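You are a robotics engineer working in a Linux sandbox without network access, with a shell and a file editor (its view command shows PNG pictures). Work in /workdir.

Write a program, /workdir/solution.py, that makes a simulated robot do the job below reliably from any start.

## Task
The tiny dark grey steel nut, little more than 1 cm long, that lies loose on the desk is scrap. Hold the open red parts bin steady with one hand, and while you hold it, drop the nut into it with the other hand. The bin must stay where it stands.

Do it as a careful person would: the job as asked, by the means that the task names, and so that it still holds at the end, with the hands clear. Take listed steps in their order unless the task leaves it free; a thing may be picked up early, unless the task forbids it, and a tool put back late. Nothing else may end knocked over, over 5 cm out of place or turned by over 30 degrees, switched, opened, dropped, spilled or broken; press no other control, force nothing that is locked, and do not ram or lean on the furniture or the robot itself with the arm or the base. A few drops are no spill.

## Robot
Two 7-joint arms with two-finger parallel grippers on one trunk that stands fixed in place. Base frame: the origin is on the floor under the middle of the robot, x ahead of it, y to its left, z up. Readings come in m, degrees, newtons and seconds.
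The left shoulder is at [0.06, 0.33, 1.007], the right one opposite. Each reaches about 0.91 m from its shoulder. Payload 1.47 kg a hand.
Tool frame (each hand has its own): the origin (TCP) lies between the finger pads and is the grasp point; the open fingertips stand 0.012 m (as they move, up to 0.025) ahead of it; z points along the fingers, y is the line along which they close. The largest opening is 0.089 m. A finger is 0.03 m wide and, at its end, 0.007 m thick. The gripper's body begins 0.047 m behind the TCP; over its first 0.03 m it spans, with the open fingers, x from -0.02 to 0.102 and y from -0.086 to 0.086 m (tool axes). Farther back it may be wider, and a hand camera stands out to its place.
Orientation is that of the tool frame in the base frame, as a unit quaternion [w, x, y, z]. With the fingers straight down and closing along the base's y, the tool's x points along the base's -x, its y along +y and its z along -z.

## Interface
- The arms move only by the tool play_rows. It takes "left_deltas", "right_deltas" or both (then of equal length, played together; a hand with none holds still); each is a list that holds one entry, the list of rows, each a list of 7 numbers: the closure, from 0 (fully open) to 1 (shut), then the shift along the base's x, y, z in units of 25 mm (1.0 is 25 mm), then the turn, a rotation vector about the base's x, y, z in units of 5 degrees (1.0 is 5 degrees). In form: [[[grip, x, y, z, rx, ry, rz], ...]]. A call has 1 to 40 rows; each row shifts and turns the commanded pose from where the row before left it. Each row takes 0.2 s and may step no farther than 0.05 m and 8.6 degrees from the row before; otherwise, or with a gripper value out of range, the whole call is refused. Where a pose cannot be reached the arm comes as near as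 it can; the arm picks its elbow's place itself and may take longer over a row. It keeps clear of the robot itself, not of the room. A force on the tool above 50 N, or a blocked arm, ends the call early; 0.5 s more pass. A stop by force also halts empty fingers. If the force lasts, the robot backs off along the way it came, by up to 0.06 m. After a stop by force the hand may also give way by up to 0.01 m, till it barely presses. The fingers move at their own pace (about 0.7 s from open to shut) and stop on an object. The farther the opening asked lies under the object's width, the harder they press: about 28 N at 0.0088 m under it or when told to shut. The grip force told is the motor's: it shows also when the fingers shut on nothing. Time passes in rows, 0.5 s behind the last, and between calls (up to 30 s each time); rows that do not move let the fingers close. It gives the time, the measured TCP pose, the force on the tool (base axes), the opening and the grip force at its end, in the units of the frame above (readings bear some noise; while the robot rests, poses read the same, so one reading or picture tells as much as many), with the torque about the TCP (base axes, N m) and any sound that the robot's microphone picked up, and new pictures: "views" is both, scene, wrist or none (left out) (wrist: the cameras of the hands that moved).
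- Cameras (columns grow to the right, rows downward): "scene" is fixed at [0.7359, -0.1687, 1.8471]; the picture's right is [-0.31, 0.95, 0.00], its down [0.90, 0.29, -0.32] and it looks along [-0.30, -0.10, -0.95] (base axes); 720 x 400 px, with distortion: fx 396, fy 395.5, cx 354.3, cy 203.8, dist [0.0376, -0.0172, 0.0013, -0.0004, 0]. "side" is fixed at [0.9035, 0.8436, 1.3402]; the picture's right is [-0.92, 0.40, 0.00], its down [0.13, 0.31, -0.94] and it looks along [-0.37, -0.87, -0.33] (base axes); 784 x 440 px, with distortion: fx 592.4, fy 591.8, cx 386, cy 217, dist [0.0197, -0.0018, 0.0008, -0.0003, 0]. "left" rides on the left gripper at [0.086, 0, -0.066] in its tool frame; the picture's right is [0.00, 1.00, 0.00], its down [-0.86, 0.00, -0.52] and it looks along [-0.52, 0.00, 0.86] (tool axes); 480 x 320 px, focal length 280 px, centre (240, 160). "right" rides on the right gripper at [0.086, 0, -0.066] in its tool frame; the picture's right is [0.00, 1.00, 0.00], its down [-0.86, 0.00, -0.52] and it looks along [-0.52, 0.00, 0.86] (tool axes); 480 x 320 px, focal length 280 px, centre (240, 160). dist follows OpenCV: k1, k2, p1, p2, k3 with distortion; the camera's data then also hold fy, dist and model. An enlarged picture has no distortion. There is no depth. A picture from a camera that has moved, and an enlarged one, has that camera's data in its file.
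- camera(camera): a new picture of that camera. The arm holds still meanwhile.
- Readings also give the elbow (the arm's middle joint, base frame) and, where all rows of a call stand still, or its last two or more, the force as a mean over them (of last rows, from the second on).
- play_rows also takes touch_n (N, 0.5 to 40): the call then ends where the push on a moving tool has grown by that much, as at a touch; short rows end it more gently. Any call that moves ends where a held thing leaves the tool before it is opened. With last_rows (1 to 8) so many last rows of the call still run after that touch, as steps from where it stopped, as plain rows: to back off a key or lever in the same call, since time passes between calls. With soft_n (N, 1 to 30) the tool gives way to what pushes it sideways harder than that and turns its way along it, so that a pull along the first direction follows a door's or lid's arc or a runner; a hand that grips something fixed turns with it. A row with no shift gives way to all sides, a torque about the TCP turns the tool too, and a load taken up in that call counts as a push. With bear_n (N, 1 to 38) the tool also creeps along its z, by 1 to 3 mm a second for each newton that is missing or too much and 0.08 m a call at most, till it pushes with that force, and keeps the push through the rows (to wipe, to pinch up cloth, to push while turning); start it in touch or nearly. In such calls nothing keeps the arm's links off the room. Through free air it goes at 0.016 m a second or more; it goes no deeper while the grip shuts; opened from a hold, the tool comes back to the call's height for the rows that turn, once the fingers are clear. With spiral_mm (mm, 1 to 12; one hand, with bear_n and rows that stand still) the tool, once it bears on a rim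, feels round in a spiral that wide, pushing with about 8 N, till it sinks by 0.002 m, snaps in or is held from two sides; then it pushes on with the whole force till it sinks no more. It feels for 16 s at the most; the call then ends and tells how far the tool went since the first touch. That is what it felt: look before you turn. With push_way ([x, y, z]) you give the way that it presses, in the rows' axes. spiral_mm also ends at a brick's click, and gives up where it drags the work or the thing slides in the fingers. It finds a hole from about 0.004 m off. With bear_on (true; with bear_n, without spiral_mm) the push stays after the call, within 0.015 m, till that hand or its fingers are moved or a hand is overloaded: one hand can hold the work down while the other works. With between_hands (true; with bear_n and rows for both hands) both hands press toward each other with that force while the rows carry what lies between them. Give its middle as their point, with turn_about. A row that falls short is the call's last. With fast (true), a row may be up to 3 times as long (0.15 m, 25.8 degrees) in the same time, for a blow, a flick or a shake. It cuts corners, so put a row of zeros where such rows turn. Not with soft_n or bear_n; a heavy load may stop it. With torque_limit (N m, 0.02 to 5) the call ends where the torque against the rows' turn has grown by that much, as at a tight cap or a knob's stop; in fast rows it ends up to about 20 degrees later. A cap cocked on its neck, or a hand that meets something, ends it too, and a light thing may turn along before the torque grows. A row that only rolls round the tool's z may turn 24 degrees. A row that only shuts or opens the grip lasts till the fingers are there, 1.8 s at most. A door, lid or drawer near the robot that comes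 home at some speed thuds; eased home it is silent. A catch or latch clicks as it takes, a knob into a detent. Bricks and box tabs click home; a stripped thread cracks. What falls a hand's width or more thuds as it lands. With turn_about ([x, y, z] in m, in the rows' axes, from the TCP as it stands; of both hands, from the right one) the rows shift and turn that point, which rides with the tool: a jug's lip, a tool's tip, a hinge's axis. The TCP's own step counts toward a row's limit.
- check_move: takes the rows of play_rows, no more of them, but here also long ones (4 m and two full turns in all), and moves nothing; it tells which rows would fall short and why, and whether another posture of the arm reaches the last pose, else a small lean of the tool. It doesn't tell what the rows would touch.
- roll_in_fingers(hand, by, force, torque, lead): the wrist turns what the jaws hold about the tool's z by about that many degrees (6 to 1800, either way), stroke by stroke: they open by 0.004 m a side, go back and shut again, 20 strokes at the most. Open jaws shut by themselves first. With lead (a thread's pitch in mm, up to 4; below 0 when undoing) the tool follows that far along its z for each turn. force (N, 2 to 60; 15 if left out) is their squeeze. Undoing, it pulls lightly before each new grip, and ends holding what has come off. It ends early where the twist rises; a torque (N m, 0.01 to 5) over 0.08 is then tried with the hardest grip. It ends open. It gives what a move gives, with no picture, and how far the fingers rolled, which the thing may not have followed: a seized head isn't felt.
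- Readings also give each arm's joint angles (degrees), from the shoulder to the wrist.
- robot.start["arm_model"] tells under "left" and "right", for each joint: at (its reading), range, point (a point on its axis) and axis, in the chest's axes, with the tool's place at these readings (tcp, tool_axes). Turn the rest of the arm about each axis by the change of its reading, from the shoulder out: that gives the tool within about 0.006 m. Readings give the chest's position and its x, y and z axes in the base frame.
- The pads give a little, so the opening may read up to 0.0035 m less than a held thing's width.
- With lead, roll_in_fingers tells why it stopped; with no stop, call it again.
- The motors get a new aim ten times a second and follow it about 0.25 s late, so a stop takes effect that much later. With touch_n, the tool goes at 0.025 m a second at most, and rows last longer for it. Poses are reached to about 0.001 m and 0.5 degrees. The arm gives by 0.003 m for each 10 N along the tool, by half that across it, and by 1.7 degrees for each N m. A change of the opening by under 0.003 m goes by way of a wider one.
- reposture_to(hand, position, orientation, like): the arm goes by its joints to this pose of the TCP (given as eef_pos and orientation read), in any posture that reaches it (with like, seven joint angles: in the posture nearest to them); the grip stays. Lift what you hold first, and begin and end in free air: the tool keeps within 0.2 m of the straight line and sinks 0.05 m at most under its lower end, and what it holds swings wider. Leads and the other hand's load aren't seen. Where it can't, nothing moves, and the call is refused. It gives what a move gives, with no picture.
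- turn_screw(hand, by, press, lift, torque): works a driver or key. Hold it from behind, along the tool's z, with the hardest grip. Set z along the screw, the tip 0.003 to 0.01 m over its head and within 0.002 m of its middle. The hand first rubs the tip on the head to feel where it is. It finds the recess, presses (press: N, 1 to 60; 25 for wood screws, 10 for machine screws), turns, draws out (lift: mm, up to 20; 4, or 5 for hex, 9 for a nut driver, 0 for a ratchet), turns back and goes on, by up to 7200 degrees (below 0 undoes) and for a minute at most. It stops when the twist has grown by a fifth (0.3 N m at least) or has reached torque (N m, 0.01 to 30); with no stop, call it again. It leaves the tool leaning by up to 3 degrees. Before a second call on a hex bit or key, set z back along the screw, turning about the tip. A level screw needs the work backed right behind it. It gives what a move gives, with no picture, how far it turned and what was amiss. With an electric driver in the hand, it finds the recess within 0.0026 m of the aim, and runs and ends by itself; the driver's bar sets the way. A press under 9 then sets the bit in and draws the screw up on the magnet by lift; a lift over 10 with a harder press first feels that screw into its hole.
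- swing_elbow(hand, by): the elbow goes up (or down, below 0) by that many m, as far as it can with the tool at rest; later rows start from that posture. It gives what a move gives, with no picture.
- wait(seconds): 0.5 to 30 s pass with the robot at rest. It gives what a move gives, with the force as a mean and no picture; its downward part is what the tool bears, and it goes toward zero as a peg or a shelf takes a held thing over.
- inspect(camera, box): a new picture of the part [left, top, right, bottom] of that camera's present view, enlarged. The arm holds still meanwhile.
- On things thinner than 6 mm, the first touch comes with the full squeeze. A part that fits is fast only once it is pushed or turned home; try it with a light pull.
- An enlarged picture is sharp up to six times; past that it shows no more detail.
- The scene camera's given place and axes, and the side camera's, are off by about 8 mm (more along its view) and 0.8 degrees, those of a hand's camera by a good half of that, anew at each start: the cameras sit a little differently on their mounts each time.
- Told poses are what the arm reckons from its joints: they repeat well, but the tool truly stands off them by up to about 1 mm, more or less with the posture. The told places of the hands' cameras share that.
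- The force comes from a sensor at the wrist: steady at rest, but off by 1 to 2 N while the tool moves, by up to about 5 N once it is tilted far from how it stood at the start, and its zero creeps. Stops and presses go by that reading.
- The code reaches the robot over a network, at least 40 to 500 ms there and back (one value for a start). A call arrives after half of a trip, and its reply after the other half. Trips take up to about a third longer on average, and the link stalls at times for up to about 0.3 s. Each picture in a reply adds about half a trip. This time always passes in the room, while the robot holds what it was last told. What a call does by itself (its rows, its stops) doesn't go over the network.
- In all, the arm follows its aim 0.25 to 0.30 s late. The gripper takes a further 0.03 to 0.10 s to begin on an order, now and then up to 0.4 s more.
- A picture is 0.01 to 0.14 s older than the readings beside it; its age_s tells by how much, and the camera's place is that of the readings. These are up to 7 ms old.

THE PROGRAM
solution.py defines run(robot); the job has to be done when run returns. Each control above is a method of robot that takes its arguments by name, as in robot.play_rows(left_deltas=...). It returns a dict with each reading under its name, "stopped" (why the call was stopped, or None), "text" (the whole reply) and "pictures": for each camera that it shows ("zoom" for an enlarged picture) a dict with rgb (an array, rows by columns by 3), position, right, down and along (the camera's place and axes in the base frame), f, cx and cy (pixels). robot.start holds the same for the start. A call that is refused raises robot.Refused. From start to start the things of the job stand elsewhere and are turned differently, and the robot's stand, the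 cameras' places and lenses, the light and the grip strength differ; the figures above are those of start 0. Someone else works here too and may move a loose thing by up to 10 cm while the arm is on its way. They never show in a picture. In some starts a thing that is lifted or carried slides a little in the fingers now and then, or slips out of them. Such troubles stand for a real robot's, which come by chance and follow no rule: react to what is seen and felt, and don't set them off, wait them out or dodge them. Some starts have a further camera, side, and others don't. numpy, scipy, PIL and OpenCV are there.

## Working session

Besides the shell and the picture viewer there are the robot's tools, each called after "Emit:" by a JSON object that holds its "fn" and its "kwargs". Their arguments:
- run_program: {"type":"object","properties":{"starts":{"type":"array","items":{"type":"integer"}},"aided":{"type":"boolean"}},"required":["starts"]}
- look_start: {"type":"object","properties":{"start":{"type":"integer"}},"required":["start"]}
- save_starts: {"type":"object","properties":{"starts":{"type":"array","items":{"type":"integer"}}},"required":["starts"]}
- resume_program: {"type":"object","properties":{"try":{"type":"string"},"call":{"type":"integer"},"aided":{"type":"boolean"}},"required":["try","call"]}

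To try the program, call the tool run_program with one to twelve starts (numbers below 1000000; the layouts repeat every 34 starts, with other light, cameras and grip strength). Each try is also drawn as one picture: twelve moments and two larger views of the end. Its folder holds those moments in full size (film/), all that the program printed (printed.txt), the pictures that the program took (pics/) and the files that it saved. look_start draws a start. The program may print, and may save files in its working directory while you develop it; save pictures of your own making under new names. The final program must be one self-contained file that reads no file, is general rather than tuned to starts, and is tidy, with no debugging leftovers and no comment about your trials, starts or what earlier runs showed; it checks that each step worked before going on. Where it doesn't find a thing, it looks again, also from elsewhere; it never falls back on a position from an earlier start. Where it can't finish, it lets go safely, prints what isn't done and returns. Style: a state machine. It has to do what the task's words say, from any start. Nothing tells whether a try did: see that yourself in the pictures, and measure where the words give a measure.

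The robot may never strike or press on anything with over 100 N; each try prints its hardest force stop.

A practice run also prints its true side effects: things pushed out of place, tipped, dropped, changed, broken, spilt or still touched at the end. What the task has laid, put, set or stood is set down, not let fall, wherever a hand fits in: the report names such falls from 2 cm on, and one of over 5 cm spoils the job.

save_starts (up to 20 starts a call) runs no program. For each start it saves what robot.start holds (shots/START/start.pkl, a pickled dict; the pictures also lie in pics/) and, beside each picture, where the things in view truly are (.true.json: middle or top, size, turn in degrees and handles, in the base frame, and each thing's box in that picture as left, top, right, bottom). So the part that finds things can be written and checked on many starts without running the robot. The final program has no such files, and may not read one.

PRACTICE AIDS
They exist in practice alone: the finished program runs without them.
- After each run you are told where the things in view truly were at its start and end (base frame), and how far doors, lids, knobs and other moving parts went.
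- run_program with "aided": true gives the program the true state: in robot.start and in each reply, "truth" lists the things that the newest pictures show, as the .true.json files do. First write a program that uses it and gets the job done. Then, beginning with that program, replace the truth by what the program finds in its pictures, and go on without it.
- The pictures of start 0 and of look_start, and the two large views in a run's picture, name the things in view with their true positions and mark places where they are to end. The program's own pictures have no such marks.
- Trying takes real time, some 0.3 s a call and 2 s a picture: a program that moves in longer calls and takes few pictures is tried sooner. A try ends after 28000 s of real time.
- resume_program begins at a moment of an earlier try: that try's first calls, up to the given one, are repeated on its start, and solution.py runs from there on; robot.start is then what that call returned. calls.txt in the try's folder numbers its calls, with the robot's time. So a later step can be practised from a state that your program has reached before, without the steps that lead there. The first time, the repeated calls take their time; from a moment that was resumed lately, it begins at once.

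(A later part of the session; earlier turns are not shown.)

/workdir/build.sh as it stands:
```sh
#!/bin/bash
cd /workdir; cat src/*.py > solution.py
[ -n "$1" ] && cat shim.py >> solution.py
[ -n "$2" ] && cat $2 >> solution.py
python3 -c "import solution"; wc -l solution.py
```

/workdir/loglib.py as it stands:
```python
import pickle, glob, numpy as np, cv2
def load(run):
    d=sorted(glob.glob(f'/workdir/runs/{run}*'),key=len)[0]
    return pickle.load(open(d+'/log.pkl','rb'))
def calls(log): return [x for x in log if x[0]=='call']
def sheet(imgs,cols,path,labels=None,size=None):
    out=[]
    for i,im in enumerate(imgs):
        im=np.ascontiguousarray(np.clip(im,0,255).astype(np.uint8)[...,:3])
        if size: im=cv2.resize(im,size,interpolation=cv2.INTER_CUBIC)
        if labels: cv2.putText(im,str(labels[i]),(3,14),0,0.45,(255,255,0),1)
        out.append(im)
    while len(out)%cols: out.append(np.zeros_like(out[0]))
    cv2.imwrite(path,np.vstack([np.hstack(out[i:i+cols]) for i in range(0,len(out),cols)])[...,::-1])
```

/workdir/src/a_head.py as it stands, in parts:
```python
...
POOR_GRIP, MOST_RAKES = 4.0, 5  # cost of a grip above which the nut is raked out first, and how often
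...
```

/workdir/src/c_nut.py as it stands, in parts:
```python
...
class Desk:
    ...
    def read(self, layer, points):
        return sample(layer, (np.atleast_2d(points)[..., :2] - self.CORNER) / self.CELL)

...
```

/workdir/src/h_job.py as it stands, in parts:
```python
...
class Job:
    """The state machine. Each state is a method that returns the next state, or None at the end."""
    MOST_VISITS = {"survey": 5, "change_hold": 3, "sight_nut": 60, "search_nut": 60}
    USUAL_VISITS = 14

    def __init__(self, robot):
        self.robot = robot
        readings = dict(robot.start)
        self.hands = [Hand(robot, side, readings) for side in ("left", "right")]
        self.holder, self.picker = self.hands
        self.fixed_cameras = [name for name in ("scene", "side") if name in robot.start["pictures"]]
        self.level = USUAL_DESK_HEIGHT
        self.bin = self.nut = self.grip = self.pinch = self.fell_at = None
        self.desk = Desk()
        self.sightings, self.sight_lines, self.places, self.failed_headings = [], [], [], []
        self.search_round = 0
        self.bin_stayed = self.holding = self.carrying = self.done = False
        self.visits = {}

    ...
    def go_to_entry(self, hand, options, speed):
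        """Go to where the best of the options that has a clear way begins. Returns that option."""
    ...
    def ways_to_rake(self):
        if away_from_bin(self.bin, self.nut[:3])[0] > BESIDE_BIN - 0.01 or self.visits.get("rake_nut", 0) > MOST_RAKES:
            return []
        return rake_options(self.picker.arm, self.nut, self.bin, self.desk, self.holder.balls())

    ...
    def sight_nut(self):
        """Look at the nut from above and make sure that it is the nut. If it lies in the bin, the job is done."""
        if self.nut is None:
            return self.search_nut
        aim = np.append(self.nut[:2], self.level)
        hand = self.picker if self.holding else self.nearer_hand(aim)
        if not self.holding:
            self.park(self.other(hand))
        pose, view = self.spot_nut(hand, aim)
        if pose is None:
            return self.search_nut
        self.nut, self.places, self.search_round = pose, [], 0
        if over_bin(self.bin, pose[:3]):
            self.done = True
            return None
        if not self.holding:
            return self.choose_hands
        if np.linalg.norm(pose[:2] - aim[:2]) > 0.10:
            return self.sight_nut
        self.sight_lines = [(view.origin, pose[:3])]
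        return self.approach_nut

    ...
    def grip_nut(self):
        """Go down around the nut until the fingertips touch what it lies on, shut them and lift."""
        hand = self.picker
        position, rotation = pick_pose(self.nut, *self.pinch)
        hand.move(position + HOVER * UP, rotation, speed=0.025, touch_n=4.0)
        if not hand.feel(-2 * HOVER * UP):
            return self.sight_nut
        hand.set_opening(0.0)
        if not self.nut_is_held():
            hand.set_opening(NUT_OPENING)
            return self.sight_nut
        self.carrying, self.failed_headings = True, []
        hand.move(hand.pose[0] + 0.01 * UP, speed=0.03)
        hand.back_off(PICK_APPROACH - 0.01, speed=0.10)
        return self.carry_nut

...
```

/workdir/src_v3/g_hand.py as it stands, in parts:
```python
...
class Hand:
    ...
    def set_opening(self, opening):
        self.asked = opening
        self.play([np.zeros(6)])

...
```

Emit:
{"fn": "run_program", "kwargs": {"starts": [40,44,47,50,51,56,66,68,69,63,67,62], "aided": true}}

```text
start 40: the program ran to its end; ended at 116 s after 54 calls; force stops 0; side effects: none; picture: runs/013_start40/film.png
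truly, at the start (base frame, m): slot nut middle [0.921, -0.317, 0.753], turned -164.0 degrees; reject bin middle [0.678, 0.158, 0.812], turned 52.0 degrees; conveyor clamp knob middle [0.374, -0.531, 0.794], turned to 0.0 degrees (shut 0.0, open 180.0); panel clamp knob middle [0.426, -0.531, 0.794], turned to -0.0 degrees (shut 0.0, open 180.0); green start button middle [0.332, -0.504, 0.746], slid to -0.0 (shut 0.0, open 0.002); red stop button middle [0.299, -0.504, 0.746], slid to -0.0 (shut 0.0, open 0.002); grey reset button middle [0.332, -0.494, 0.72], slid to -0.0 (shut 0.0, open 0.002); mode key switch middle [0.299, -0.477, 0.727], turned to 0.0 degrees (shut 0.0, open 90.0); console clamp knob middle [0.074, -0.531, 0.793], turned to -0.0 degrees (shut 0.0, open 180.0); emergency stop switch middle [0.461, -0.44, 0.725], slid to 0.0 (shut 0.0, open 0.006); black workpiece middle [0.592, -0.87, 0.849], turned 180.0 degrees
truly, at the end (base frame, m): slot nut middle [0.687, 0.177, 0.757], turned 72.0 degrees; reject bin middle [0.677, 0.158, 0.812], turned 52.0 degrees; conveyor clamp knob middle [0.374, -0.531, 0.794], turned to 0.0 degrees (shut 0.0, open 180.0); panel clamp knob middle [0.426, -0.531, 0.794], turned to -0.0 degrees (shut 0.0, open 180.0); green start button middle [0.332, -0.504, 0.746], slid to -0.0 (shut 0.0, open 0.002); red stop button middle [0.299, -0.504, 0.746], slid to -0.0 (shut 0.0, open 0.002); mode key switch middle [0.299, -0.477, 0.727], turned to 0.0 degrees (shut 0.0, open 90.0); emergency stop switch middle [0.461, -0.44, 0.725], slid to 0.0 (shut 0.0, open 0.006); grey reset button middle [0.332, -0.494, 0.72], slid to -0.0 (shut 0.0, open 0.002)
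truly, parts that move: conveyor clamp knob turns from 0 (shut) to 180 (open) degrees: 0 at the start, 0 to 0 on the way, 0 at the end; panel clamp knob turns from 0 (shut) to 180 (open) degrees: -0 at the start, -0 to -0 on the way, -0 at the end; green start button slides from 0 (shut) to 2 (open) mm: -0 at the start, -0 to -0 on the way, -0 at the end; red stop button slides from 0 (shut) to 2 (open) mm: -0 at the start, -0 to -0 on the way, -0 at the end; grey reset button slides from 0 (shut) to 2 (open) mm: -0 at the start, -0 to -0 on the way, -0 at the end; mode key switch turns from 0 (shut) to 90 (open) degrees: 0 at the start, 0 to 0 on the way, 0 at the end; console clamp knob turns from 0 (shut) to 180 (open) degrees: -0 at the start, -0 to -0 on the way, -0 at the end; emergency stop switch slides from 0 (shut) to 6 (open) mm: 0 at the start, 0 to 0 on the way, 0 at the end
Done: the nut is in the bin.

start 44: the program ran to its end; ended at 132 s after 70 calls; force stops 0; side effects: none; picture: runs/013_start44/film.png
truly, at the start (base frame, m): slot nut middle [0.816, -0.299, 0.753], turned 177.0 degrees; reject bin middle [0.664, 0.135, 0.812], turned 174.0 degrees; conveyor clamp knob middle [0.324, -0.531, 0.794], turned to 0.0 degrees (shut 0.0, open 180.0); panel clamp knob middle [0.376, -0.531, 0.794], turned to -0.0 degrees (shut 0.0, open 180.0); green start button middle [0.282, -0.504, 0.746], slid to -0.0 (shut 0.0, open 0.002); red stop button middle [0.249, -0.504, 0.746], slid to -0.0 (shut 0.0, open 0.002); grey reset button middle [0.282, -0.493, 0.72], slid to -0.0 (shut 0.0, open 0.002); mode key switch middle [0.249, -0.476, 0.727], turned to 0.0 degrees (shut 0.0, open 90.0); black workpiece middle [0.542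, -0.87, 0.849], turned 180.0 degrees; emergency stop switch middle [0.411, -0.44, 0.725], slid to 0.0 (shut 0.0, open 0.006); console clamp knob middle [0.024, -0.531, 0.793], turned to -0.0 degrees (shut 0.0, open 180.0); handling clamp knob middle [0.674, -0.531, 0.794], turned to 0.0 degrees (shut 0.0, open 180.0)
truly, at the end (base frame, m): slot nut middle [0.661, 0.11, 0.757], turned 84.0 degrees; reject bin middle [0.664, 0.135, 0.812], turned 174.0 degrees; panel clamp knob middle [0.376, -0.531, 0.794], turned to -0.0 degrees (shut 0.0, open 180.0); conveyor clamp knob middle [0.324, -0.531, 0.794], turned to 0.0 degrees (shut 0.0, open 180.0); green start button middle [0.282, -0.504, 0.746], slid to -0.0 (shut 0.0, open 0.002); emergency stop switch middle [0.411, -0.44, 0.725], slid to 0.0 (shut 0.0, open 0.006); red stop button middle [0.249, -0.504, 0.746], slid to -0.0 (shut 0.0, open 0.002); mode key switch middle [0.249, -0.476, 0.727], turned to 0.0 degrees (shut 0.0, open 90.0); grey reset button middle [0.282, -0.493, 0.72], slid to -0.0 (shut 0.0, open 0.002)
truly, parts that move: conveyor clamp knob turns from 0 (shut) to 180 (open) degrees: 0 at the start, 0 to 0 on the way, 0 at the end; panel clamp knob turns from 0 (shut) to 180 (open) degrees: -0 at the start, -0 to -0 on the way, -0 at the end; green start button slides from 0 (shut) to 2 (open) mm: -0 at the start, -0 to -0 on the way, -0 at the end; red stop button slides from 0 (shut) to 2 (open) mm: -0 at the start, -0 to -0 on the way, -0 at the end; grey reset button slides from 0 (shut) to 2 (open) mm: -0 at the start, -0 to -0 on the way, -0 at the end; mode key switch turns from 0 (shut) to 90 (open) degrees: 0 at the start, 0 to 0 on the way, 0 at the end; emergency stop switch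 slides from 0 (shut) to 6 (open) mm: 0 at the start, 0 to 0 on the way, 0 at the end; console clamp knob turns from 0 (shut) to 180 (open) degrees: -0 at the start, -0 to -0 on the way, -0 at the end
Done: the nut is in the bin.

start 47: the program ran to its end; ended at 122 s after 68 calls; force stops 0; side effects: none; picture: runs/013_start47/film.png
truly, at the start (base frame, m): slot nut middle [0.562, -0.385, 0.753], turned 163.0 degrees; reject bin middle [0.596, -0.16, 0.812], turned -90.0 degrees
truly, at the end (base frame, m): slot nut middle [0.594, -0.157, 0.757], turned 89.0 degrees; reject bin middle [0.596, -0.16, 0.812], turned -90.0 degrees; panel clamp knob middle [0.376, -0.631, 0.794], turned to -0.0 degrees (shut 0.0, open 180.0); conveyor clamp knob middle [0.324, -0.631, 0.794], turned to 0.0 degrees (shut 0.0, open 180.0); emergency stop switch middle [0.411, -0.54, 0.725], slid to 0.0 (shut 0.0, open 0.006)
truly, parts that move: panel clamp knob turns from 0 (shut) to 180 (open) degrees: -0 at the start, -0 to -0 on the way, -0 at the end; conveyor clamp knob turns from 0 (shut) to 180 (open) degrees: 0 at the start, 0 to 0 on the way, 0 at the end; emergency stop switch slides from 0 (shut) to 6 (open) mm: 0 at the start, 0 to 0 on the way, 0 at the end; laptop's lid turns from 0 (shut) to 130 (open) degrees: -0 at the start, -0 to -0 on the way, -0 at the end; handling clamp knob turns from 0 (shut) to 180 (open) degrees: 0 at the start, 0 to 0 on the way, 0 at the end; green start button slides from 0 (shut) to 2 (open) mm: -0 at the start, -0 to -0 on the way, -0 at the end; grey reset button slides from 0 (shut) to 2 (open) mm: -0 at the start, -0 to -0 on the way, -0 at the end; mode key switch turns from 0 (shut) to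 90 (open) degrees: 0 at the start, 0 to 0 on the way, 0 at the end
Done: the nut is in the bin.

start 50: the program ran to its end; ended at 128 s after 70 calls; force stops 0; side effects: none; picture: runs/013_start50/film.png
truly, at the start (base frame, m): slot nut middle [0.836, -0.493, 0.753], turned -134.0 degrees; reject bin middle [0.619, 0.096, 0.812], turned 125.0 degrees; conveyor clamp knob middle [0.324, -0.581, 0.794], turned to 0.0 degrees (shut 0.0, open 180.0); panel clamp knob middle [0.376, -0.581, 0.794], turned to -0.0 degrees (shut 0.0, open 180.0); green start button middle [0.282, -0.554, 0.746], slid to -0.0 (shut 0.0, open 0.002); red stop button middle [0.249, -0.554, 0.746], slid to -0.0 (shut 0.0, open 0.002); grey reset button middle [0.282, -0.544, 0.72], slid to -0.0 (shut 0.0, open 0.002); mode key switch middle [0.249, -0.527, 0.727], turned to 0.0 degrees (shut 0.0, open 90.0); emergency stop switch middle [0.411, -0.49, 0.725], slid to 0.0 (shut 0.0, open 0.006); console clamp knob middle [0.024, -0.581, 0.793], turned to -0.0 degrees (shut 0.0, open 180.0); black workpiece middle [0.542, -0.92, 0.849], turned 180.0 degrees
truly, at the end (base frame, m): slot nut middle [0.596, 0.085, 0.76], turned 31.0 degrees; reject bin middle [0.619, 0.096, 0.812], turned 124.0 degrees; panel clamp knob middle [0.376, -0.581, 0.794], turned to -0.0 degrees (shut 0.0, open 180.0); conveyor clamp knob middle [0.324, -0.581, 0.794], turned to 0.0 degrees (shut 0.0, open 180.0); emergency stop switch middle [0.411, -0.49, 0.725], slid to 0.0 (shut 0.0, open 0.006); green start button middle [0.282, -0.554, 0.746], slid to -0.0 (shut 0.0, open 0.002); red stop button middle [0.249, -0.554, 0.746], slid to -0.0 (shut 0.0, open 0.002); mode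 key switch middle [0.249, -0.527, 0.727], turned to 0.0 degrees (shut 0.0, open 90.0); grey reset button middle [0.282, -0.544, 0.72], slid to -0.0 (shut 0.0, open 0.002)
truly, parts that move: conveyor clamp knob turns from 0 (shut) to 180 (open) degrees: 0 at the start, 0 to 0 on the way, 0 at the end; panel clamp knob turns from 0 (shut) to 180 (open) degrees: -0 at the start, -0 to -0 on the way, -0 at the end; green start button slides from 0 (shut) to 2 (open) mm: -0 at the start, -0 to -0 on the way, -0 at the end; red stop button slides from 0 (shut) to 2 (open) mm: -0 at the start, -0 to -0 on the way, -0 at the end; grey reset button slides from 0 (shut) to 2 (open) mm: -0 at the start, -0 to -0 on the way, -0 at the end; mode key switch turns from 0 (shut) to 90 (open) degrees: 0 at the start, 0 to 0 on the way, 0 at the end; emergency stop switch slides from 0 (shut) to 6 (open) mm: 0 at the start, 0 to 0 on the way, 0 at the end; console clamp knob turns from 0 (shut) to 180 (open) degrees: -0 at the start, -0 to -0 on the way, -0 at the end
The nut slipped out of the fingers.
Done: the nut is in the bin.

start 51: the program ran to its end; ended at 108 s after 48 calls; force stops 0; side effects: none; picture: runs/013_start51/film.png
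truly, at the start (base frame, m): slot nut middle [0.86, -0.499, 0.753], turned -66.0 degrees; reject bin middle [0.633, 0.112, 0.812], turned 167.0 degrees; conveyor clamp knob middle [0.374, -0.581, 0.794], turned to 0.0 degrees (shut 0.0, open 180.0); panel clamp knob middle [0.426, -0.581, 0.794], turned to -0.0 degrees (shut 0.0, open 180.0); red stop button middle [0.299, -0.554, 0.746], slid to -0.0 (shut 0.0, open 0.002); green start button middle [0.332, -0.554, 0.746], slid to -0.0 (shut 0.0, open 0.002); mode key switch middle [0.299, -0.527, 0.727], turned to 0.0 degrees (shut 0.0, open 90.0); console clamp knob middle [0.074, -0.581, 0.793], turned to -0.0 degrees (shut 0.0, open 180.0); grey reset button middle [0.332, -0.544, 0.72], slid to -0.0 (shut 0.0, open 0.002); sorting clamp knob middle [0.023, -0.581, 0.794], turned to 0.0 degrees (shut 0.0, open 180.0); emergency stop switch middle [0.461, -0.49, 0.725], slid to 0.0 (shut 0.0, open 0.006)
truly, at the end (base frame, m): slot nut middle [0.602, 0.083, 0.757], turned -16.0 degrees; reject bin middle [0.632, 0.111, 0.812], turned 168.0 degrees; conveyor clamp knob middle [0.374, -0.581, 0.794], turned to 0.0 degrees (shut 0.0, open 180.0); panel clamp knob middle [0.426, -0.581, 0.794], turned to -0.0 degrees (shut 0.0, open 180.0); green start button middle [0.332, -0.554, 0.746], slid to -0.0 (shut 0.0, open 0.002); red stop button middle [0.299, -0.554, 0.746], slid to -0.0 (shut 0.0, open 0.002); emergency stop switch middle [0.461, -0.49, 0.725], slid to 0.0 (shut 0.0, open 0.006); mode key switch middle [0.299, -0.527, 0.727], turned to 0.0 degrees (shut 0.0, open 90.0); grey reset button middle [0.332, -0.544, 0.72], slid to -0.0 (shut 0.0, open 0.002)
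truly, parts that move: conveyor clamp knob turns from 0 (shut) to 180 (open) degrees: 0 at the start, 0 to 0 on the way, 0 at the end; panel clamp knob turns from 0 (shut) to 180 (open) degrees: -0 at the start, -0 to -0 on the way, -0 at the end; red stop button slides from 0 (shut) to 2 (open) mm: -0 at the start, -0 to -0 on the way, -0 at the end; green start button slides from 0 (shut) to 2 (open) mm: -0 at the start, -0 to -0 on the way, -0 at the end; mode key switch turns from 0 (shut) to 90 (open) degrees: 0 at the start, 0 to 0 on the way, 0 at the end; console clamp knob turns from 0 (shut) to 180 (open) degrees: -0 at the start, -0 to -0 on the way, -0 at the end; grey reset button slides from 0 (shut) to 2 (open) mm: -0 at the start, -0 to -0 on the way, -0 at the end; sorting clamp knob turns from 0 (shut) to 180 (open) degrees: 0 at the start, 0 to 0 on the way, 0 at the end
The nut slipped out of the fingers.
Done: the nut is in the bin.

start 56: the program ran to its end; ended at 107 s after 50 calls; force stops 0; side effects: none; picture: runs/013_start56/film.png
truly, at the start (base frame, m): slot nut middle [0.681, -0.382, 0.753], turned 122.0 degrees; reject bin middle [0.597, -0.203, 0.812], turned 169.0 degrees; panel clamp knob middle [0.376, -0.581, 0.794], turned to -0.0 degrees (shut 0.0, open 180.0); conveyor clamp knob middle [0.324, -0.581, 0.794], turned to 0.0 degrees (shut 0.0, open 180.0)
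truly, at the end (base frame, m): slot nut middle [0.599, -0.229, 0.757], turned 170.0 degrees; reject bin middle [0.597, -0.203, 0.812], turned 169.0 degrees; panel clamp knob middle [0.376, -0.581, 0.794], turned to -0.0 degrees (shut 0.0, open 180.0); conveyor clamp knob middle [0.324, -0.581, 0.794], turned to 0.0 degrees (shut 0.0, open 180.0); emergency stop switch middle [0.411, -0.49, 0.725], slid to 0.0 (shut 0.0, open 0.006); green start button middle [0.282, -0.554, 0.746], slid to -0.0 (shut 0.0, open 0.002); red stop button middle [0.249, -0.554, 0.746], slid to -0.0 (shut 0.0, open 0.002); mode key switch middle [0.249, -0.527, 0.727], turned to 0.0 degrees (shut 0.0, open 90.0); grey reset button middle [0.282, -0.544, 0.72], slid to -0.0 (shut 0.0, open 0.002)
truly, parts that move: panel clamp knob turns from 0 (shut) to 180 (open) degrees: -0 at the start, -0 to -0 on the way, -0 at the end; conveyor clamp knob turns from 0 (shut) to 180 (open) degrees: 0 at the start, 0 to 0 on the way, 0 at the end; emergency stop switch slides from 0 (shut) to 6 (open) mm: 0 at the start, 0 to 0 on the way, 0 at the end; green start button slides from 0 (shut) to 2 (open) mm: -0 at the start, -0 to -0 on the way, -0 at the end; red stop button slides from 0 (shut) to 2 (open) mm: -0 at the start, -0 to -0 on the way, -0 at the end; mode key switch turns from 0 (shut) to 90 (open) degrees: 0 at the start, 0 to 0 on the way, 0 at the end; grey reset button slides from 0 (shut) to 2 (open) mm: -0 at the start, -0 to -0 on the way, -0 at the end; laptop's lid turns from 0 (shut) to 130 (open) degrees: -0 at the start, -0 to -0 on the way, -0 at the end
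Done: the nut is in the bin.

start 66: the program ran to its end; ended at 114 s after 50 calls; force stops 0; side effects: none; picture: runs/013_start66/film.png
truly, at the start (base frame, m): slot nut middle [0.861, 0.125, 0.753], turned -115.0 degrees; reject bin middle [0.506, -0.182, 0.812], turned 79.0 degrees; hex key middle [0.5, 0.02, 0.752], turned -85.0 degrees
truly, at the end (base frame, m): slot nut middle [0.532, -0.203, 0.757], turned -13.0 degrees; reject bin middle [0.505, -0.182, 0.812], turned 79.0 degrees; silver workpiece middle [0.485, 0.39, 0.766], turned -90.0 degrees; red workpiece middle [0.485, 0.45, 0.766], turned -90.0 degrees; black workpiece middle [0.485, 0.51, 0.765], turned -90.0 degrees; silver workpiece middle [0.545, 0.39, 0.766], turned -90.0 degrees; red workpiece middle [0.545, 0.45, 0.766], turned -90.0 degrees; cross screwdriver middle [0.485, 0.21, 0.765], turned -87.0 degrees; grey workpiece pallet middle [0.545, 0.45, 0.756], turned -90.0 degrees; black workpiece middle [0.545, 0.51, 0.765], turned -90.0 degrees; silver workpiece middle [0.605, 0.39, 0.766], turned -90.0 degrees; blue barrel cap middle [0.5, 0.61, 0.778], turned -90.0 degrees; red workpiece middle [0.605, 0.45, 0.766], turned -90.0 degrees
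truly, parts that move: laptop's lid turns from 0 (shut) to 130 (open) degrees: -0 at the start, -0 to -0 on the way, -0 at the end; test key slides from 0 (shut) to 2 (open) mm: -0 at the start, -0 to -0 on the way, -0 at the end; feed clamp knob turns from 0 (shut) to 180 (open) degrees: -0 at the start, -0 to -0 on the way, -0 at the end; swing key slides from 0 (shut) to 2 (open) mm: -0 at the start, -0 to -0 on the way, -0 at the end; handling clamp knob turns from 0 (shut) to 180 (open) degrees: 0 at the start, 0 to 0 on the way, 0 at the end; feed key slides from 0 (shut) to 2 (open) mm: -0 at the start, -0 to -0 on the way, -0 at the end
Done: the nut is in the bin.

start 68: the program ran to its end; ended at 103 s after 50 calls; force stops 0; side effects: none; picture: runs/013_start68/film.png
truly, at the start (base frame, m): slot nut middle [0.608, -0.516, 0.753], turned -177.0 degrees; reject bin middle [0.597, -0.034, 0.812], turned -161.0 degrees
truly, at the end (base frame, m): slot nut middle [0.624, -0.024, 0.757], turned 112.0 degrees; reject bin middle [0.597, -0.034, 0.812], turned -161.0 degrees; panel clamp knob middle [0.376, -0.631, 0.794], turned to -0.0 degrees (shut 0.0, open 180.0); conveyor clamp knob middle [0.324, -0.631, 0.794], turned to 0.0 degrees (shut 0.0, open 180.0); emergency stop switch middle [0.411, -0.54, 0.725], slid to 0.0 (shut 0.0, open 0.006); green start button middle [0.282, -0.604, 0.746], slid to -0.0 (shut 0.0, open 0.002)
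truly, parts that move: panel clamp knob turns from 0 (shut) to 180 (open) degrees: -0 at the start, -0 to -0 on the way, -0 at the end; conveyor clamp knob turns from 0 (shut) to 180 (open) degrees: 0 at the start, 0 to 0 on the way, 0 at the end; emergency stop switch slides from 0 (shut) to 6 (open) mm: 0 at the start, 0 to 0 on the way, 0 at the end; handling clamp knob turns from 0 (shut) to 180 (open) degrees: 0 at the start, 0 to 0 on the way, 0 at the end; feed clamp knob turns from 0 (shut) to 180 (open) degrees: -0 at the start, -0 to -0 on the way, -0 at the end; green start button slides from 0 (shut) to 2 (open) mm: -0 at the start, -0 to -0 on the way, -0 at the end; grey reset button slides from 0 (shut) to 2 (open) mm: -0 at the start, -0 to -0 on the way, -0 at the end; red stop button slides from 0 (shut) to 2 (open) mm: -0 at the start, -0 to -0 on the way, -0 at the end
Done: the nut is in the bin.

start 69: the program ran to its end; ended at 115 s after 64 calls; force stops 0; side effects: none; picture: runs/013_start69/film.png
truly, at the start (base frame, m): slot nut middle [0.657, -0.4, 0.753], turned 168.0 degrees; reject bin middle [0.649, 0.034, 0.812], turned -164.0 degrees; conveyor clamp knob middle [0.374, -0.581, 0.794], turned to 0.0 degrees (shut 0.0, open 180.0); panel clamp knob middle [0.426, -0.581, 0.794], turned to -0.0 degrees (shut 0.0, open 180.0); red stop button middle [0.299, -0.554, 0.746], slid to -0.0 (shut 0.0, open 0.002); green start button middle [0.332, -0.554, 0.746], slid to -0.0 (shut 0.0, open 0.002); console clamp knob middle [0.074, -0.581, 0.793], turned to -0.0 degrees (shut 0.0, open 180.0); mode key switch middle [0.299, -0.527, 0.727], turned to 0.0 degrees (shut 0.0, open 90.0); grey reset button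 middle [0.332, -0.544, 0.72], slid to -0.0 (shut 0.0, open 0.002); sorting clamp knob middle [0.023, -0.581, 0.794], turned to 0.0 degrees (shut 0.0, open 180.0)
truly, at the end (base frame, m): slot nut middle [0.685, 0.018, 0.757], turned -156.0 degrees; reject bin middle [0.647, 0.034, 0.812], turned -164.0 degrees; conveyor clamp knob middle [0.374, -0.581, 0.794], turned to 0.0 degrees (shut 0.0, open 180.0); panel clamp knob middle [0.426, -0.581, 0.794], turned to -0.0 degrees (shut 0.0, open 180.0); green start button middle [0.332, -0.554, 0.746], slid to -0.0 (shut 0.0, open 0.002); red stop button middle [0.299, -0.554, 0.746], slid to -0.0 (shut 0.0, open 0.002); emergency stop switch middle [0.461, -0.49, 0.725], slid to 0.0 (shut 0.0, open 0.006); mode key switch middle [0.299, -0.527, 0.727], turned to 0.0 degrees (shut 0.0, open 90.0); grey reset button middle [0.332, -0.544, 0.72], slid to -0.0 (shut 0.0, open 0.002)
truly, parts that move: conveyor clamp knob turns from 0 (shut) to 180 (open) degrees: 0 at the start, 0 to 0 on the way, 0 at the end; panel clamp knob turns from 0 (shut) to 180 (open) degrees: -0 at the start, -0 to -0 on the way, -0 at the end; red stop button slides from 0 (shut) to 2 (open) mm: -0 at the start, -0 to -0 on the way, -0 at the end; green start button slides from 0 (shut) to 2 (open) mm: -0 at the start, -0 to -0 on the way, -0 at the end; console clamp knob turns from 0 (shut) to 180 (open) degrees: -0 at the start, -0 to -0 on the way, -0 at the end; mode key switch turns from 0 (shut) to 90 (open) degrees: 0 at the start, 0 to 0 on the way, 0 at the end; grey reset button slides from 0 (shut) to 2 (open) mm: -0 at the start, -0 to -0 on the way, -0 at the end; sorting clamp knob turns from 0 (shut) to 180 (open) degrees: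 0 at the start, 0 to 0 on the way, 0 at the end
Done: the nut is in the bin.

start 63: the program ran to its end; ended at 134 s after 65 calls; force stops 0; side effects: none; picture: runs/013_start63/film.png
truly, at the start (base frame, m): slot nut middle [0.789, -0.313, 0.753], turned 43.0 degrees; reject bin middle [0.649, 0.151, 0.812], turned 2.0 degrees; conveyor clamp knob middle [0.374, -0.531, 0.794], turned to 0.0 degrees (shut 0.0, open 180.0); panel clamp knob middle [0.426, -0.531, 0.794], turned to -0.0 degrees (shut 0.0, open 180.0); green start button middle [0.332, -0.504, 0.746], slid to -0.0 (shut 0.0, open 0.002); red stop button middle [0.299, -0.504, 0.746], slid to -0.0 (shut 0.0, open 0.002); grey reset button middle [0.332, -0.494, 0.72], slid to -0.0 (shut 0.0, open 0.002); mode key switch middle [0.299, -0.477, 0.727], turned to 0.0 degrees (shut 0.0, open 90.0); console clamp knob middle [0.074, -0.531, 0.793], turned to -0.0 degrees (shut 0.0, open 180.0); emergency stop switch middle [0.461, -0.44, 0.725], slid to 0.0 (shut 0.0, open 0.006); black workpiece middle [0.592, -0.87, 0.849], turned 180.0 degrees
truly, at the end (base frame, m): slot nut middle [0.67, 0.094, 0.757], turned -169.0 degrees; reject bin middle [0.649, 0.151, 0.812], turned 1.0 degrees; conveyor clamp knob middle [0.374, -0.531, 0.794], turned to 0.0 degrees (shut 0.0, open 180.0); panel clamp knob middle [0.426, -0.531, 0.794], turned to -0.0 degrees (shut 0.0, open 180.0); green start button middle [0.332, -0.504, 0.746], slid to -0.0 (shut 0.0, open 0.002); red stop button middle [0.299, -0.504, 0.746], slid to -0.0 (shut 0.0, open 0.002); mode key switch middle [0.299, -0.477, 0.727], turned to 0.0 degrees (shut 0.0, open 90.0); emergency stop switch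 middle [0.461, -0.44, 0.725], slid to 0.0 (shut 0.0, open 0.006); grey reset button middle [0.332, -0.494, 0.72], slid to -0.0 (shut 0.0, open 0.002)
truly, parts that move: conveyor clamp knob turns from 0 (shut) to 180 (open) degrees: 0 at the start, 0 to 0 on the way, 0 at the end; panel clamp knob turns from 0 (shut) to 180 (open) degrees: -0 at the start, -0 to -0 on the way, -0 at the end; green start button slides from 0 (shut) to 2 (open) mm: -0 at the start, -0 to -0 on the way, -0 at the end; red stop button slides from 0 (shut) to 2 (open) mm: -0 at the start, -0 to -0 on the way, -0 at the end; grey reset button slides from 0 (shut) to 2 (open) mm: -0 at the start, -0 to -0 on the way, -0 at the end; mode key switch turns from 0 (shut) to 90 (open) degrees: 0 at the start, 0 to 0 on the way, 0 at the end; console clamp knob turns from 0 (shut) to 180 (open) degrees: -0 at the start, -0 to -0 on the way, -0 at the end; emergency stop switch slides from 0 (shut) to 6 (open) mm: 0 at the start, 0 to 0 on the way, 0 at the end
Done: the nut is in the bin.

start 67: the program ran to its end; ended at 110 s after 50 calls; force stops 0; side effects: none; picture: runs/013_start67/film.png
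truly, at the start (base frame, m): slot nut middle [0.597, -0.449, 0.753], turned 18.0 degrees; reject bin middle [0.583, -0.061, 0.812], turned -4.0 degrees; panel clamp knob middle [0.376, -0.631, 0.794], turned to -0.0 degrees (shut 0.0, open 180.0); emergency stop switch middle [0.411, -0.54, 0.725], slid to 0.0 (shut 0.0, open 0.006); handling clamp knob middle [0.674, -0.631, 0.794], turned to 0.0 degrees (shut 0.0, open 180.0); feed clamp knob middle [0.726, -0.631, 0.794], turned to -0.0 degrees (shut 0.0, open 180.0)
truly, at the end (base frame, m): slot nut middle [0.593, -0.11, 0.757], turned -4.0 degrees; reject bin middle [0.583, -0.061, 0.812], turned -5.0 degrees; panel clamp knob middle [0.376, -0.631, 0.794], turned to -0.0 degrees (shut 0.0, open 180.0); conveyor clamp knob middle [0.324, -0.631, 0.794], turned to 0.0 degrees (shut 0.0, open 180.0); emergency stop switch middle [0.411, -0.54, 0.725], slid to 0.0 (shut 0.0, open 0.006); green start button middle [0.282, -0.604, 0.746], slid to -0.0 (shut 0.0, open 0.002)
truly, parts that move: panel clamp knob turns from 0 (shut) to 180 (open) degrees: -0 at the start, -0 to -0 on the way, -0 at the end; emergency stop switch slides from 0 (shut) to 6 (open) mm: 0 at the start, 0 to 0 on the way, 0 at the end; handling clamp knob turns from 0 (shut) to 180 (open) degrees: 0 at the start, 0 to 0 on the way, 0 at the end; feed clamp knob turns from 0 (shut) to 180 (open) degrees: -0 at the start, -0 to -0 on the way, -0 at the end; laptop's lid turns from 0 (shut) to 130 (open) degrees: -0 at the start, -0 to -0 on the way, -0 at the end; mode key switch turns from 0 (shut) to 90 (open) degrees: 0 at the start, 0 to 0 on the way, 0 at the end; conveyor clamp knob turns from 0 (shut) to 180 (open) degrees: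 0 at the start, 0 to 0 on the way, 0 at the end; green start button slides from 0 (shut) to 2 (open) mm: -0 at the start, -0 to -0 on the way, -0 at the end
Done: the nut is in the bin.

start 62: the program ran to its end; ended at 249 s after 143 calls; force stops 0; side effects: none; picture: runs/013_start62/film.png
truly, at the start (base frame, m): slot nut middle [0.681, -0.207, 0.753], turned 157.0 degrees; reject bin middle [0.639, 0.076, 0.812], turned 88.0 degrees
truly, at the end (base frame, m): slot nut middle [0.662, 0.076, 0.758], turned -93.0 degrees; reject bin middle [0.637, 0.076, 0.812], turned 87.0 degrees; conveyor clamp knob middle [0.374, -0.581, 0.794], turned to 0.0 degrees (shut 0.0, open 180.0); panel clamp knob middle [0.426, -0.581, 0.794], turned to -0.0 degrees (shut 0.0, open 180.0); green start button middle [0.332, -0.554, 0.746], slid to -0.0 (shut 0.0, open 0.002); red stop button middle [0.299, -0.554, 0.746], slid to -0.0 (shut 0.0, open 0.002); emergency stop switch middle [0.461, -0.49, 0.725], slid to 0.0 (shut 0.0, open 0.006); mode key switch middle [0.299, -0.527, 0.727], turned to 0.0 degrees (shut 0.0, open 90.0); grey reset button middle [0.332, -0.544, 0.72], slid to -0.0 (shut 0.0, open 0.002)
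truly, parts that move: conveyor clamp knob turns from 0 (shut) to 180 (open) degrees: 0 at the start, 0 to 0 on the way, 0 at the end; panel clamp knob turns from 0 (shut) to 180 (open) degrees: -0 at the start, -0 to -0 on the way, -0 at the end; green start button slides from 0 (shut) to 2 (open) mm: -0 at the start, -0 to -0 on the way, -0 at the end; red stop button slides from 0 (shut) to 2 (open) mm: -0 at the start, -0 to -0 on the way, -0 at the end; emergency stop switch slides from 0 (shut) to 6 (open) mm: 0 at the start, 0 to 0 on the way, 0 at the end; mode key switch turns from 0 (shut) to 90 (open) degrees: 0 at the start, 0 to 0 on the way, 0 at the end; grey reset button slides from 0 (shut) to 2 (open) mm: -0 at the start, -0 to -0 on the way, -0 at the end; laptop's lid turns from 0 (shut) to 130 (open) degrees: -0 at the start, -0 to -0 on the way, -0 at the end
The nut slipped out of the fingers.
grip_nut: stopped in row 12 (right hand): the held thing left the tool; the commanded pose is now the measured one
The nut slipped out of the fingers.
The nut slipped out of the fingers.
sight_nut: stopped in row 1 (right hand): the held thing left the tool; the commanded pose is now the measured one
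carry_nut: stopped in row 40 (right hand): the held thing left the tool; the commanded pose is now the measured one
The nut slipped out of the fingers.
Done: the nut is in the bin.
```

```bash
cd /workdir && python3 rep.py 13 | cut -c1-900; python3 t_slips.py 013
```

```text
013_start40 t=116 sv ch sb hb[l 1mm z-1 0d] sn(0.46/1/0)(0.78/1/0) an(0.92/1/0)(0.85/1/0) gn[l44 o8.0] cn dn sn(0.69/1/4) F
013_start44 t=132 sv ch sb hb[l 0mm z-4 -0d] sn(1.00/1/2) an(0.95/0/1)(0.03/78/17) sn(0.41/1/1)(0.71/1/0) an(0.65/0/1)(0.58/1/1) gn[l0 o11.9] cn dn sn(0.87/1/1) F
013_start47 t=122 sv ch sb hb[l 2mm z+0 0d] sn(0.93/1/1) an(0.82/1/5)(0.62/1/4) gn[l0 o21.8] sn(0.71/1/2) an(0.98/1/1)(0.66/2/0) gn[l0 o8.1] cn dn sn(0.87/1/1) F
013_start50 t=128 sv ch sb hb[l 0mm z-1 0d] sn(0.84/1/1) an(0.70/1/2)(0.84/1/0) gn[l44 o0.0] cn LOST sn(0.76/2/7T137) an(0.66/3/11T137)(0.51/3/24T137) gn[l8 o6.7] cn dn sn(0.81/2/14T90) F
013_start51 t=108 sv ch sb hb[l 2mm z-2 -0d] sn(0.97/2/1) an(0.85/2/1)(0.89/2/1) gn[l56 o8.0] cn LOST sn(0.95/1/1T180) F
013_start56 t=107 sv ch sb hb[l 1mm z-3 0d] sn(0.86/2/2) an(0.76/1/1)(0.77/1/1) gn[l-15 o8.1] cn dn sn(0.81/2/0) F
013_start62 t=249 sv ch sb hb[l 1mm z-1 1d] sn(0.96/2/0) an(0.76/2/4)(0.72/1/2) gn[l0 o8.0] cn LOST sn(0.97/2/1T137) an(0.60/2/5T137)(0.61/1/1T137) gn REC LOST sn(0.51/2/1)(0.25/99/68)(0.32/80/45)(0.79/3/0) an(0.87/3/0)(0.85/1/4) gn[l0 o8.0] cn LOST sn REC sn(0.64/2/0) an(0.90/2/0)(0.37/2/7) gn[l40 o12.0] cn REC LOST sn(0.86/3/1T90) sn(0.85/1/4T90) an(0.76/0/0T90)(0.70/1/1T90) gn[l0 o6.4] cn dn sn(0.78/2/1T90) F
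013_start63 t=134 sv ch sb hb[l 1mm z-0 0d] sn(0.80/1/0) an(0.87/0/1)(0.04/61/17) sn(0.73/0/2) an(0.81/0/1)(0.96/0/2) gn[l22 o8.1] cn dn sn(0.86/1/1) F
013_start66 t=114 sv ch sb hb[r 2mm z-1 0d] sn(0.82/2/1) an(0.97/2/0)(0.93/1/0) gn[l29 o12.5] cn dn sn(0.99/3/1) F
013_start67 t=110 sv ch sb hb[l 0mm z-1 0d] sn(0.96/1/0) an(0.74/1/0)(0.98/0/1) gn[l0 o8.0] cn dn sn(0.90/1/1) F
013_start68 t=102 sv ch sb hb[l 0mm z-2 -0d] sn(0.96/2/0) an(0.99/1/0)(0.86/1/2) gn[l0 o12.0] cn dn sn(0.94/2/1) F
013_start69 t=115 sv ch sb hb[l 2mm z-1 1d] sn(0.98/1/2) an(0.86/1/5)(0.03/82/2) sn(0.72/1/0) an(0.83/1/2)(0.47/1/3) gn[l0 o8.0] cn dn sn(0.87/1/0) F
013_start50 REAL dt=0.0 tips [ 0.764 -0.447  0.871] landed [ 0.78  -0.456  0.755] apart 0.019 from bin 0.476
013_start51 REAL dt=18.6 tips [0.596 0.092 0.893] landed [0.602 0.083 0.757] apart 0.011 from bin 0.000
013_start62 REAL dt=5.0 tips [ 0.633 -0.059  0.893] landed [ 0.665 -0.122  0.755] apart 0.071 from bin 0.121
013_start62 REAL dt=34.5 tips [ 0.665 -0.122  0.894] landed [ 0.65  -0.082  0.753] apart 0.043 from bin 0.082
013_start62 REAL dt=3.4 tips [ 0.631 -0.06   0.894] landed [ 0.595 -0.043  0.753] apart 0.040 from bin 0.045
013_start62 REAL dt=9.5 tips [ 0.632 -0.063  0.891] landed [ 0.635 -0.151  0.754] apart 0.088 from bin 0.152
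```

```bash
cd /workdir && cat t_calls.py; python3 t_calls.py 013_start47 26 34; python3 t_calls.py 013_start62 27 40;  python3 t_calls.py 013_start62 50 58
```

```text
import sys; sys.path.insert(0,'/workdir')
from loglib import *
st,log=load(sys.argv[1]); n=-1
for x in log:
    if x[0]=='call':
        n+=1
        if int(sys.argv[2])<=n<=int(sys.argv[3]):
            r=x[3]; k=x[2]; s='right' if 'right_deltas' in k or k.get('hand')=='right' else 'left'
            d=k.get(s+'_deltas'); t=[t['centre'] for t in r.get('truth',[]) if t['name']=='slot nut']
            print(n,x[1],r.get('clock'),None if d is None else (len(d[0]),(np.sum(d[0],0)[1:4]*25).round(1).tolist()),r.get(s+'_eef_pos'),r.get(s+'_wrist_force'),r.get(s+'_opening'),(r.get('stopped') or '')[:60],t)
    elif x[0]=='note' and int(sys.argv[2])<=n<=int(sys.argv[3]): print('   ',x[1][:100])
26 inspect None None None None None  [[0.562, -0.385, 0.753]]
         fit_nut [0.5628, -0.3855, 0.7501, 2.9217] 0.6158
       nut_still_there True [0.5627, -0.3853, 0.75, 2.9217]
    >> grip_nut t=46.8 call=27
27 play_rows 49.5 (8, [0.4, 0.1, -25.9]) [0.5628, -0.3855, 0.7898] [0.3, 0.1, 0.0] 0.0215  [[0.585, -0.31, 0.753]]
28 play_rows 53.1 (28, [0.0, 0.0, -30.0]) [0.5636, -0.3854, 0.7753] [-0.2, -0.1, 0.4] 0.0215 stopped in row 15 (right hand): the force on the tool change [[0.585, -0.31, 0.753]]
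29 play_rows 54.6 (3, [0.0, 0.0, 0.0]) [0.5635, -0.3853, 0.7753] [-0.2, 0.2, -0.1] 0.0  [[0.585, -0.31, 0.753]]
30 play_rows 56.0 (3, [0.0, 0.0, 0.0]) [0.5635, -0.3854, 0.7753] [-0.1, -0.2, -0.1] 0.0218  [[0.585, -0.31, 0.753]]
    >> sight_nut t=56.0 call=31
31 play_rows 59.2 (13, [0.2, 1.2, 164.8]) [0.563, -0.3844, 0.9396] [0.1, 0.0, -0.4] 0.0218  [[0.585, -0.31, 0.753]]
32 play_rows 61.1 (3, [0.0, 0.0, 0.0]) [0.563, -0.3844, 0.9394] [0.2, -0.1, -0.4] 0.0888  [[0.585, -0.31, 0.753]]
33 reposture_to 62.8 None [0.5275, -0.3819, 0.9499] [0.3, 0.1, -0.2] 0.0888  [[0.585, -0.31, 0.753]]
34 play_rows 63.8 (2, [0.0, 0.0, 0.0]) [0.5275, -0.3812, 0.95] [0.4, -0.1, -0.1] 0.0888  [[0.585, -0.31, 0.753]]
27 play_rows 46.5 (8, [0.5, 0.7, -25.0]) [0.6812, -0.2084, 0.7895] [0.1, -0.1, 0.2] 0.0221  [[0.681, -0.207, 0.753]]
28 play_rows 50.1 (28, [0.0, 0.0, -30.0]) [0.6814, -0.2084, 0.7742] [0.1, 0.0, 0.6] 0.0221 stopped in row 15 (right hand): the force on the tool change [[0.681, -0.207, 0.753]]
29 play_rows 51.5 (3, [0.0, 0.0, 0.0]) [0.6814, -0.2084, 0.7742] [0.0, 0.1, 0.2] 0.008  [[0.681, -0.208, 0.753]]
30 play_rows 53.2 (5, [0.0, 0.0, 10.0]) [0.6814, -0.2084, 0.7843] [0.1, 0.1, -0.1] 0.008  [[0.681, -0.208, 0.763]]
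31 play_rows 56.4 (13, [0.2, -0.3, 140.0]) [0.6818, -0.2087, 0.9244] [0.0, 0.1, 0.0] 0.008  [[0.681, -0.208, 0.903]]
    >> carry_nut t=56.4 call=32
       bin_is_held True [0.6383, 0.0756, 0.7487, 1.5276]
32 check_move None (11, [-49.6, 143.0, -6.5]) None None None  [[0.681, -0.208, 0.903]]
33 play_rows 61.4 (18, [-49.6, 143.0, -6.5]) [0.6322, -0.0656, 0.9176] [0.0, -0.1, 0.1] 0.0 stopped in row 18 (right hand): the held thing left the tool [[0.665, -0.122, 0.755]]
       option 108 3.276
    >> nut_lost t=61.4 call=34
    PRINT The nut slipped out of the fingers.
    >> sight_nut t=61.4 call=34
34 play_rows 62.8 (4, [-0.3, -5.1, 19.6]) [0.632, -0.0704, 0.9371] [0.1, -0.2, 0.2] 0.0  [[0.665, -0.122, 0.755]]
35 play_rows 64.9 (3, [0.0, 0.0, 0.0]) [0.6319, -0.0708, 0.937] [0.1, 0.0, 0.2] 0.0883  [[0.665, -0.122, 0.755]]
36 reposture_to 67.8 None [0.615, -0.12, 0.9487] [0.1, 0.1, 0.1] 0.0883  [[0.665, -0.122, 0.755]]
37 play_rows 68.8 (2, [0.0, 0.0, 0.0]) [0.6149, -0.1201, 0.9482] [0.1, 0.1, 0.0] 0.0883  [[0.665, -0.122, 0.755]]
38 camera None None None None None  [[0.665, -0.122, 0.755]]
39 inspect None None None None None  [[0.665, -0.122, 0.755]]
         fit_nut [0.6662, -0.1241, 0.7487, 0.2473] 0.9657
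    >> approach_nut t=68.8 call=40
40 play_rows 72.7 (3, [0.0, 0.0, 0.0]) [0.6149, -0.1201, 0.9482] [0.0, 0.0, 0.0] 0.0221  [[0.665, -0.122, 0.755]]
50 play_rows 86.3 (3, [0.0, 0.0, 0.0]) [0.6655, -0.1219, 0.7743] [0.1, 0.2, 0.1] 0.008  [[0.665, -0.122, 0.755]]
51 play_rows 88.0 (5, [0.0, 0.0, 10.0]) [0.6655, -0.1219, 0.7841] [0.0, 0.1, 0.1] 0.008  [[0.665, -0.122, 0.764]]
52 play_rows 90.9 (13, [-0.5, -0.3, 140.0]) [0.6651, -0.1222, 0.9191] [-0.2, 0.0, 0.2] 0.0 stopped in row 12 (right hand): the held thing left the tool [[0.65, -0.082, 0.753]]
    PRINT grip_nut: stopped in row 12 (right hand): the held thing left the tool; the commanded pose is 
    >> recover t=90.9 call=53
    >> nut_lost t=90.9 call=53
    PRINT The nut slipped out of the fingers.
    >> sight_nut t=90.9 call=53
53 play_rows 92.3 (4, [0.1, 0.0, 18.9]) [0.6652, -0.1223, 0.9385] [0.0, 0.0, 0.0] 0.0  [[0.65, -0.082, 0.753]]
54 play_rows 94.6 (3, [0.0, 0.0, 0.0]) [0.6653, -0.1223, 0.9384] [-0.1, 0.1, 0.0] 0.0883  [[0.65, -0.082, 0.753]]
55 reposture_to 96.5 None [0.6314, -0.1346, 0.9485] [0.1, 0.3, 0.0] 0.0883  [[0.65, -0.082, 0.753]]
56 play_rows 97.5 (2, [0.0, 0.0, 0.0]) [0.6318, -0.1344, 0.9486] [0.1, 0.1, 0.1] 0.0883  [[0.65, -0.082, 0.753]]
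57 camera None None None None None  [[0.65, -0.082, 0.753]]
58 inspect None None None None None  [[0.65, -0.082, 0.753]]
         fit_nut [0.6497, -0.0844, 0.7487, 0.983] 0.5055
```

View /workdir/runs/013_start62/film.png

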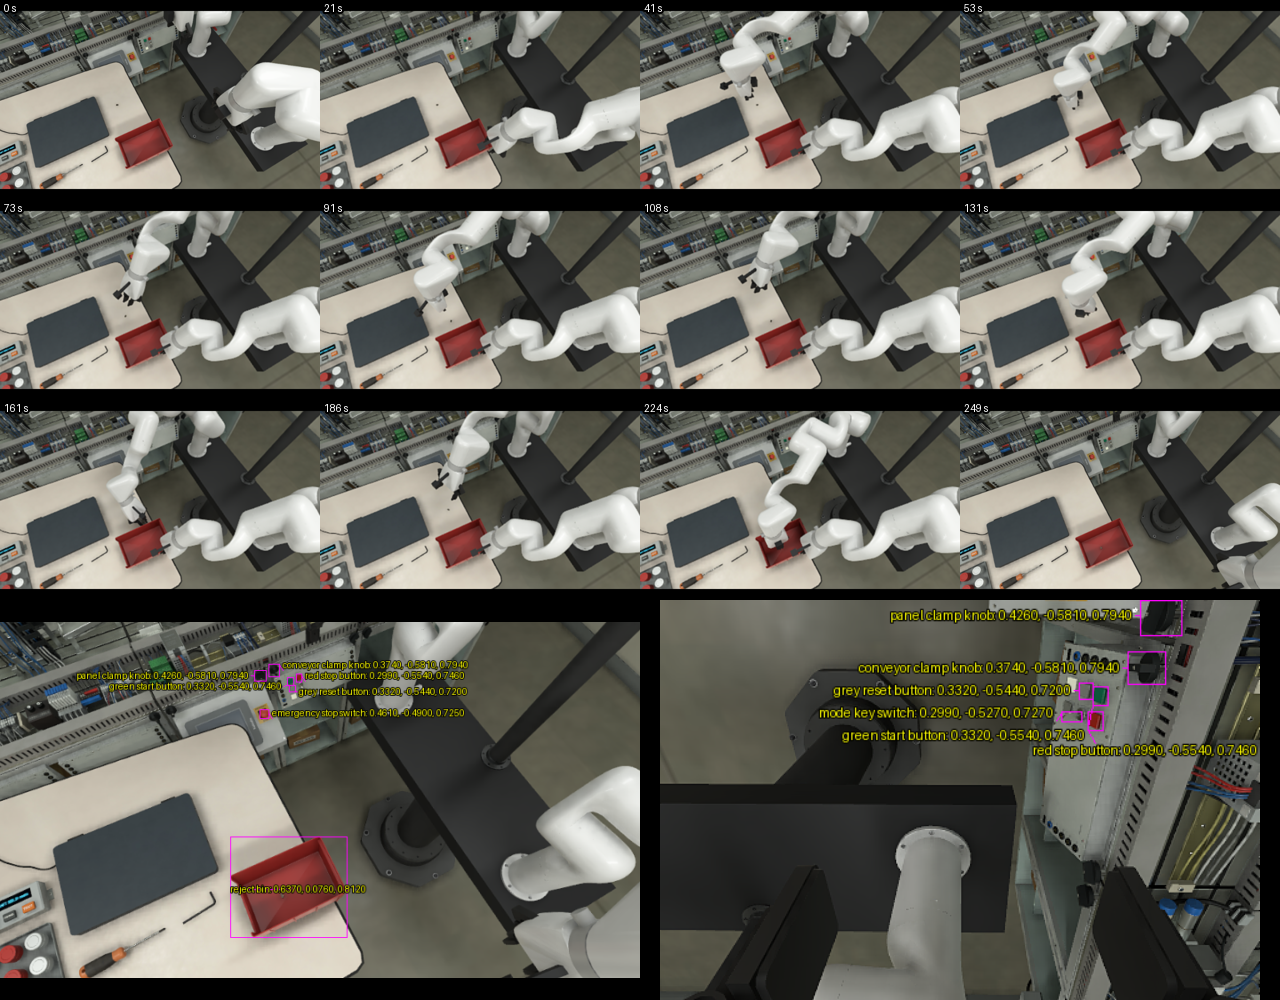

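```bash
cd /workdir && python3 - <<'E'
def sub(p,a,b):
    s=open(p).read(); assert s.count(a)==1,(p,a,s.count(a)); open(p,'w').write(s.replace(a,b))
H='src/h_job.py'
sub(H,'''    MOST_VISITS = {"survey": 5, "change_hold": 3, "sight_nut": 60, "search_nut": 60}
    USUAL_VISITS = 14''','''    MOST_VISITS = {"survey": 5, "sight_bin": 12, "change_hold": 4, "sight_nut": 80, "search_nut": 60}
    USUAL_VISITS = 30''')
sub(H,"        self.search_round = 0\n        self.bin_stayed","        self.search_round = self.rakes = 0\n        self.bin_stayed")
sub(H,'''self.visits.get("rake_nut", 0) > MOST_RAKES:''','''self.rakes >= MOST_RAKES:''')
sub(H,'''        hand = self.picker
        hand.set_opening(0.0)
        option = self.go_to_entry(hand, self.ways_to_rake(), 0.18)
''','''        hand, options = self.picker, self.ways_to_rake()
        self.rakes += 1
        hand.set_opening(0.0)
        option = self.go_to_entry(hand, options, 0.18)
''')
sub(H,"        self.carrying, self.failed_headings = True, []\n","        self.carrying, self.failed_headings, self.rakes = True, [], 0\n")
E
./build.sh dbg
```

```text
1704 solution.py
```

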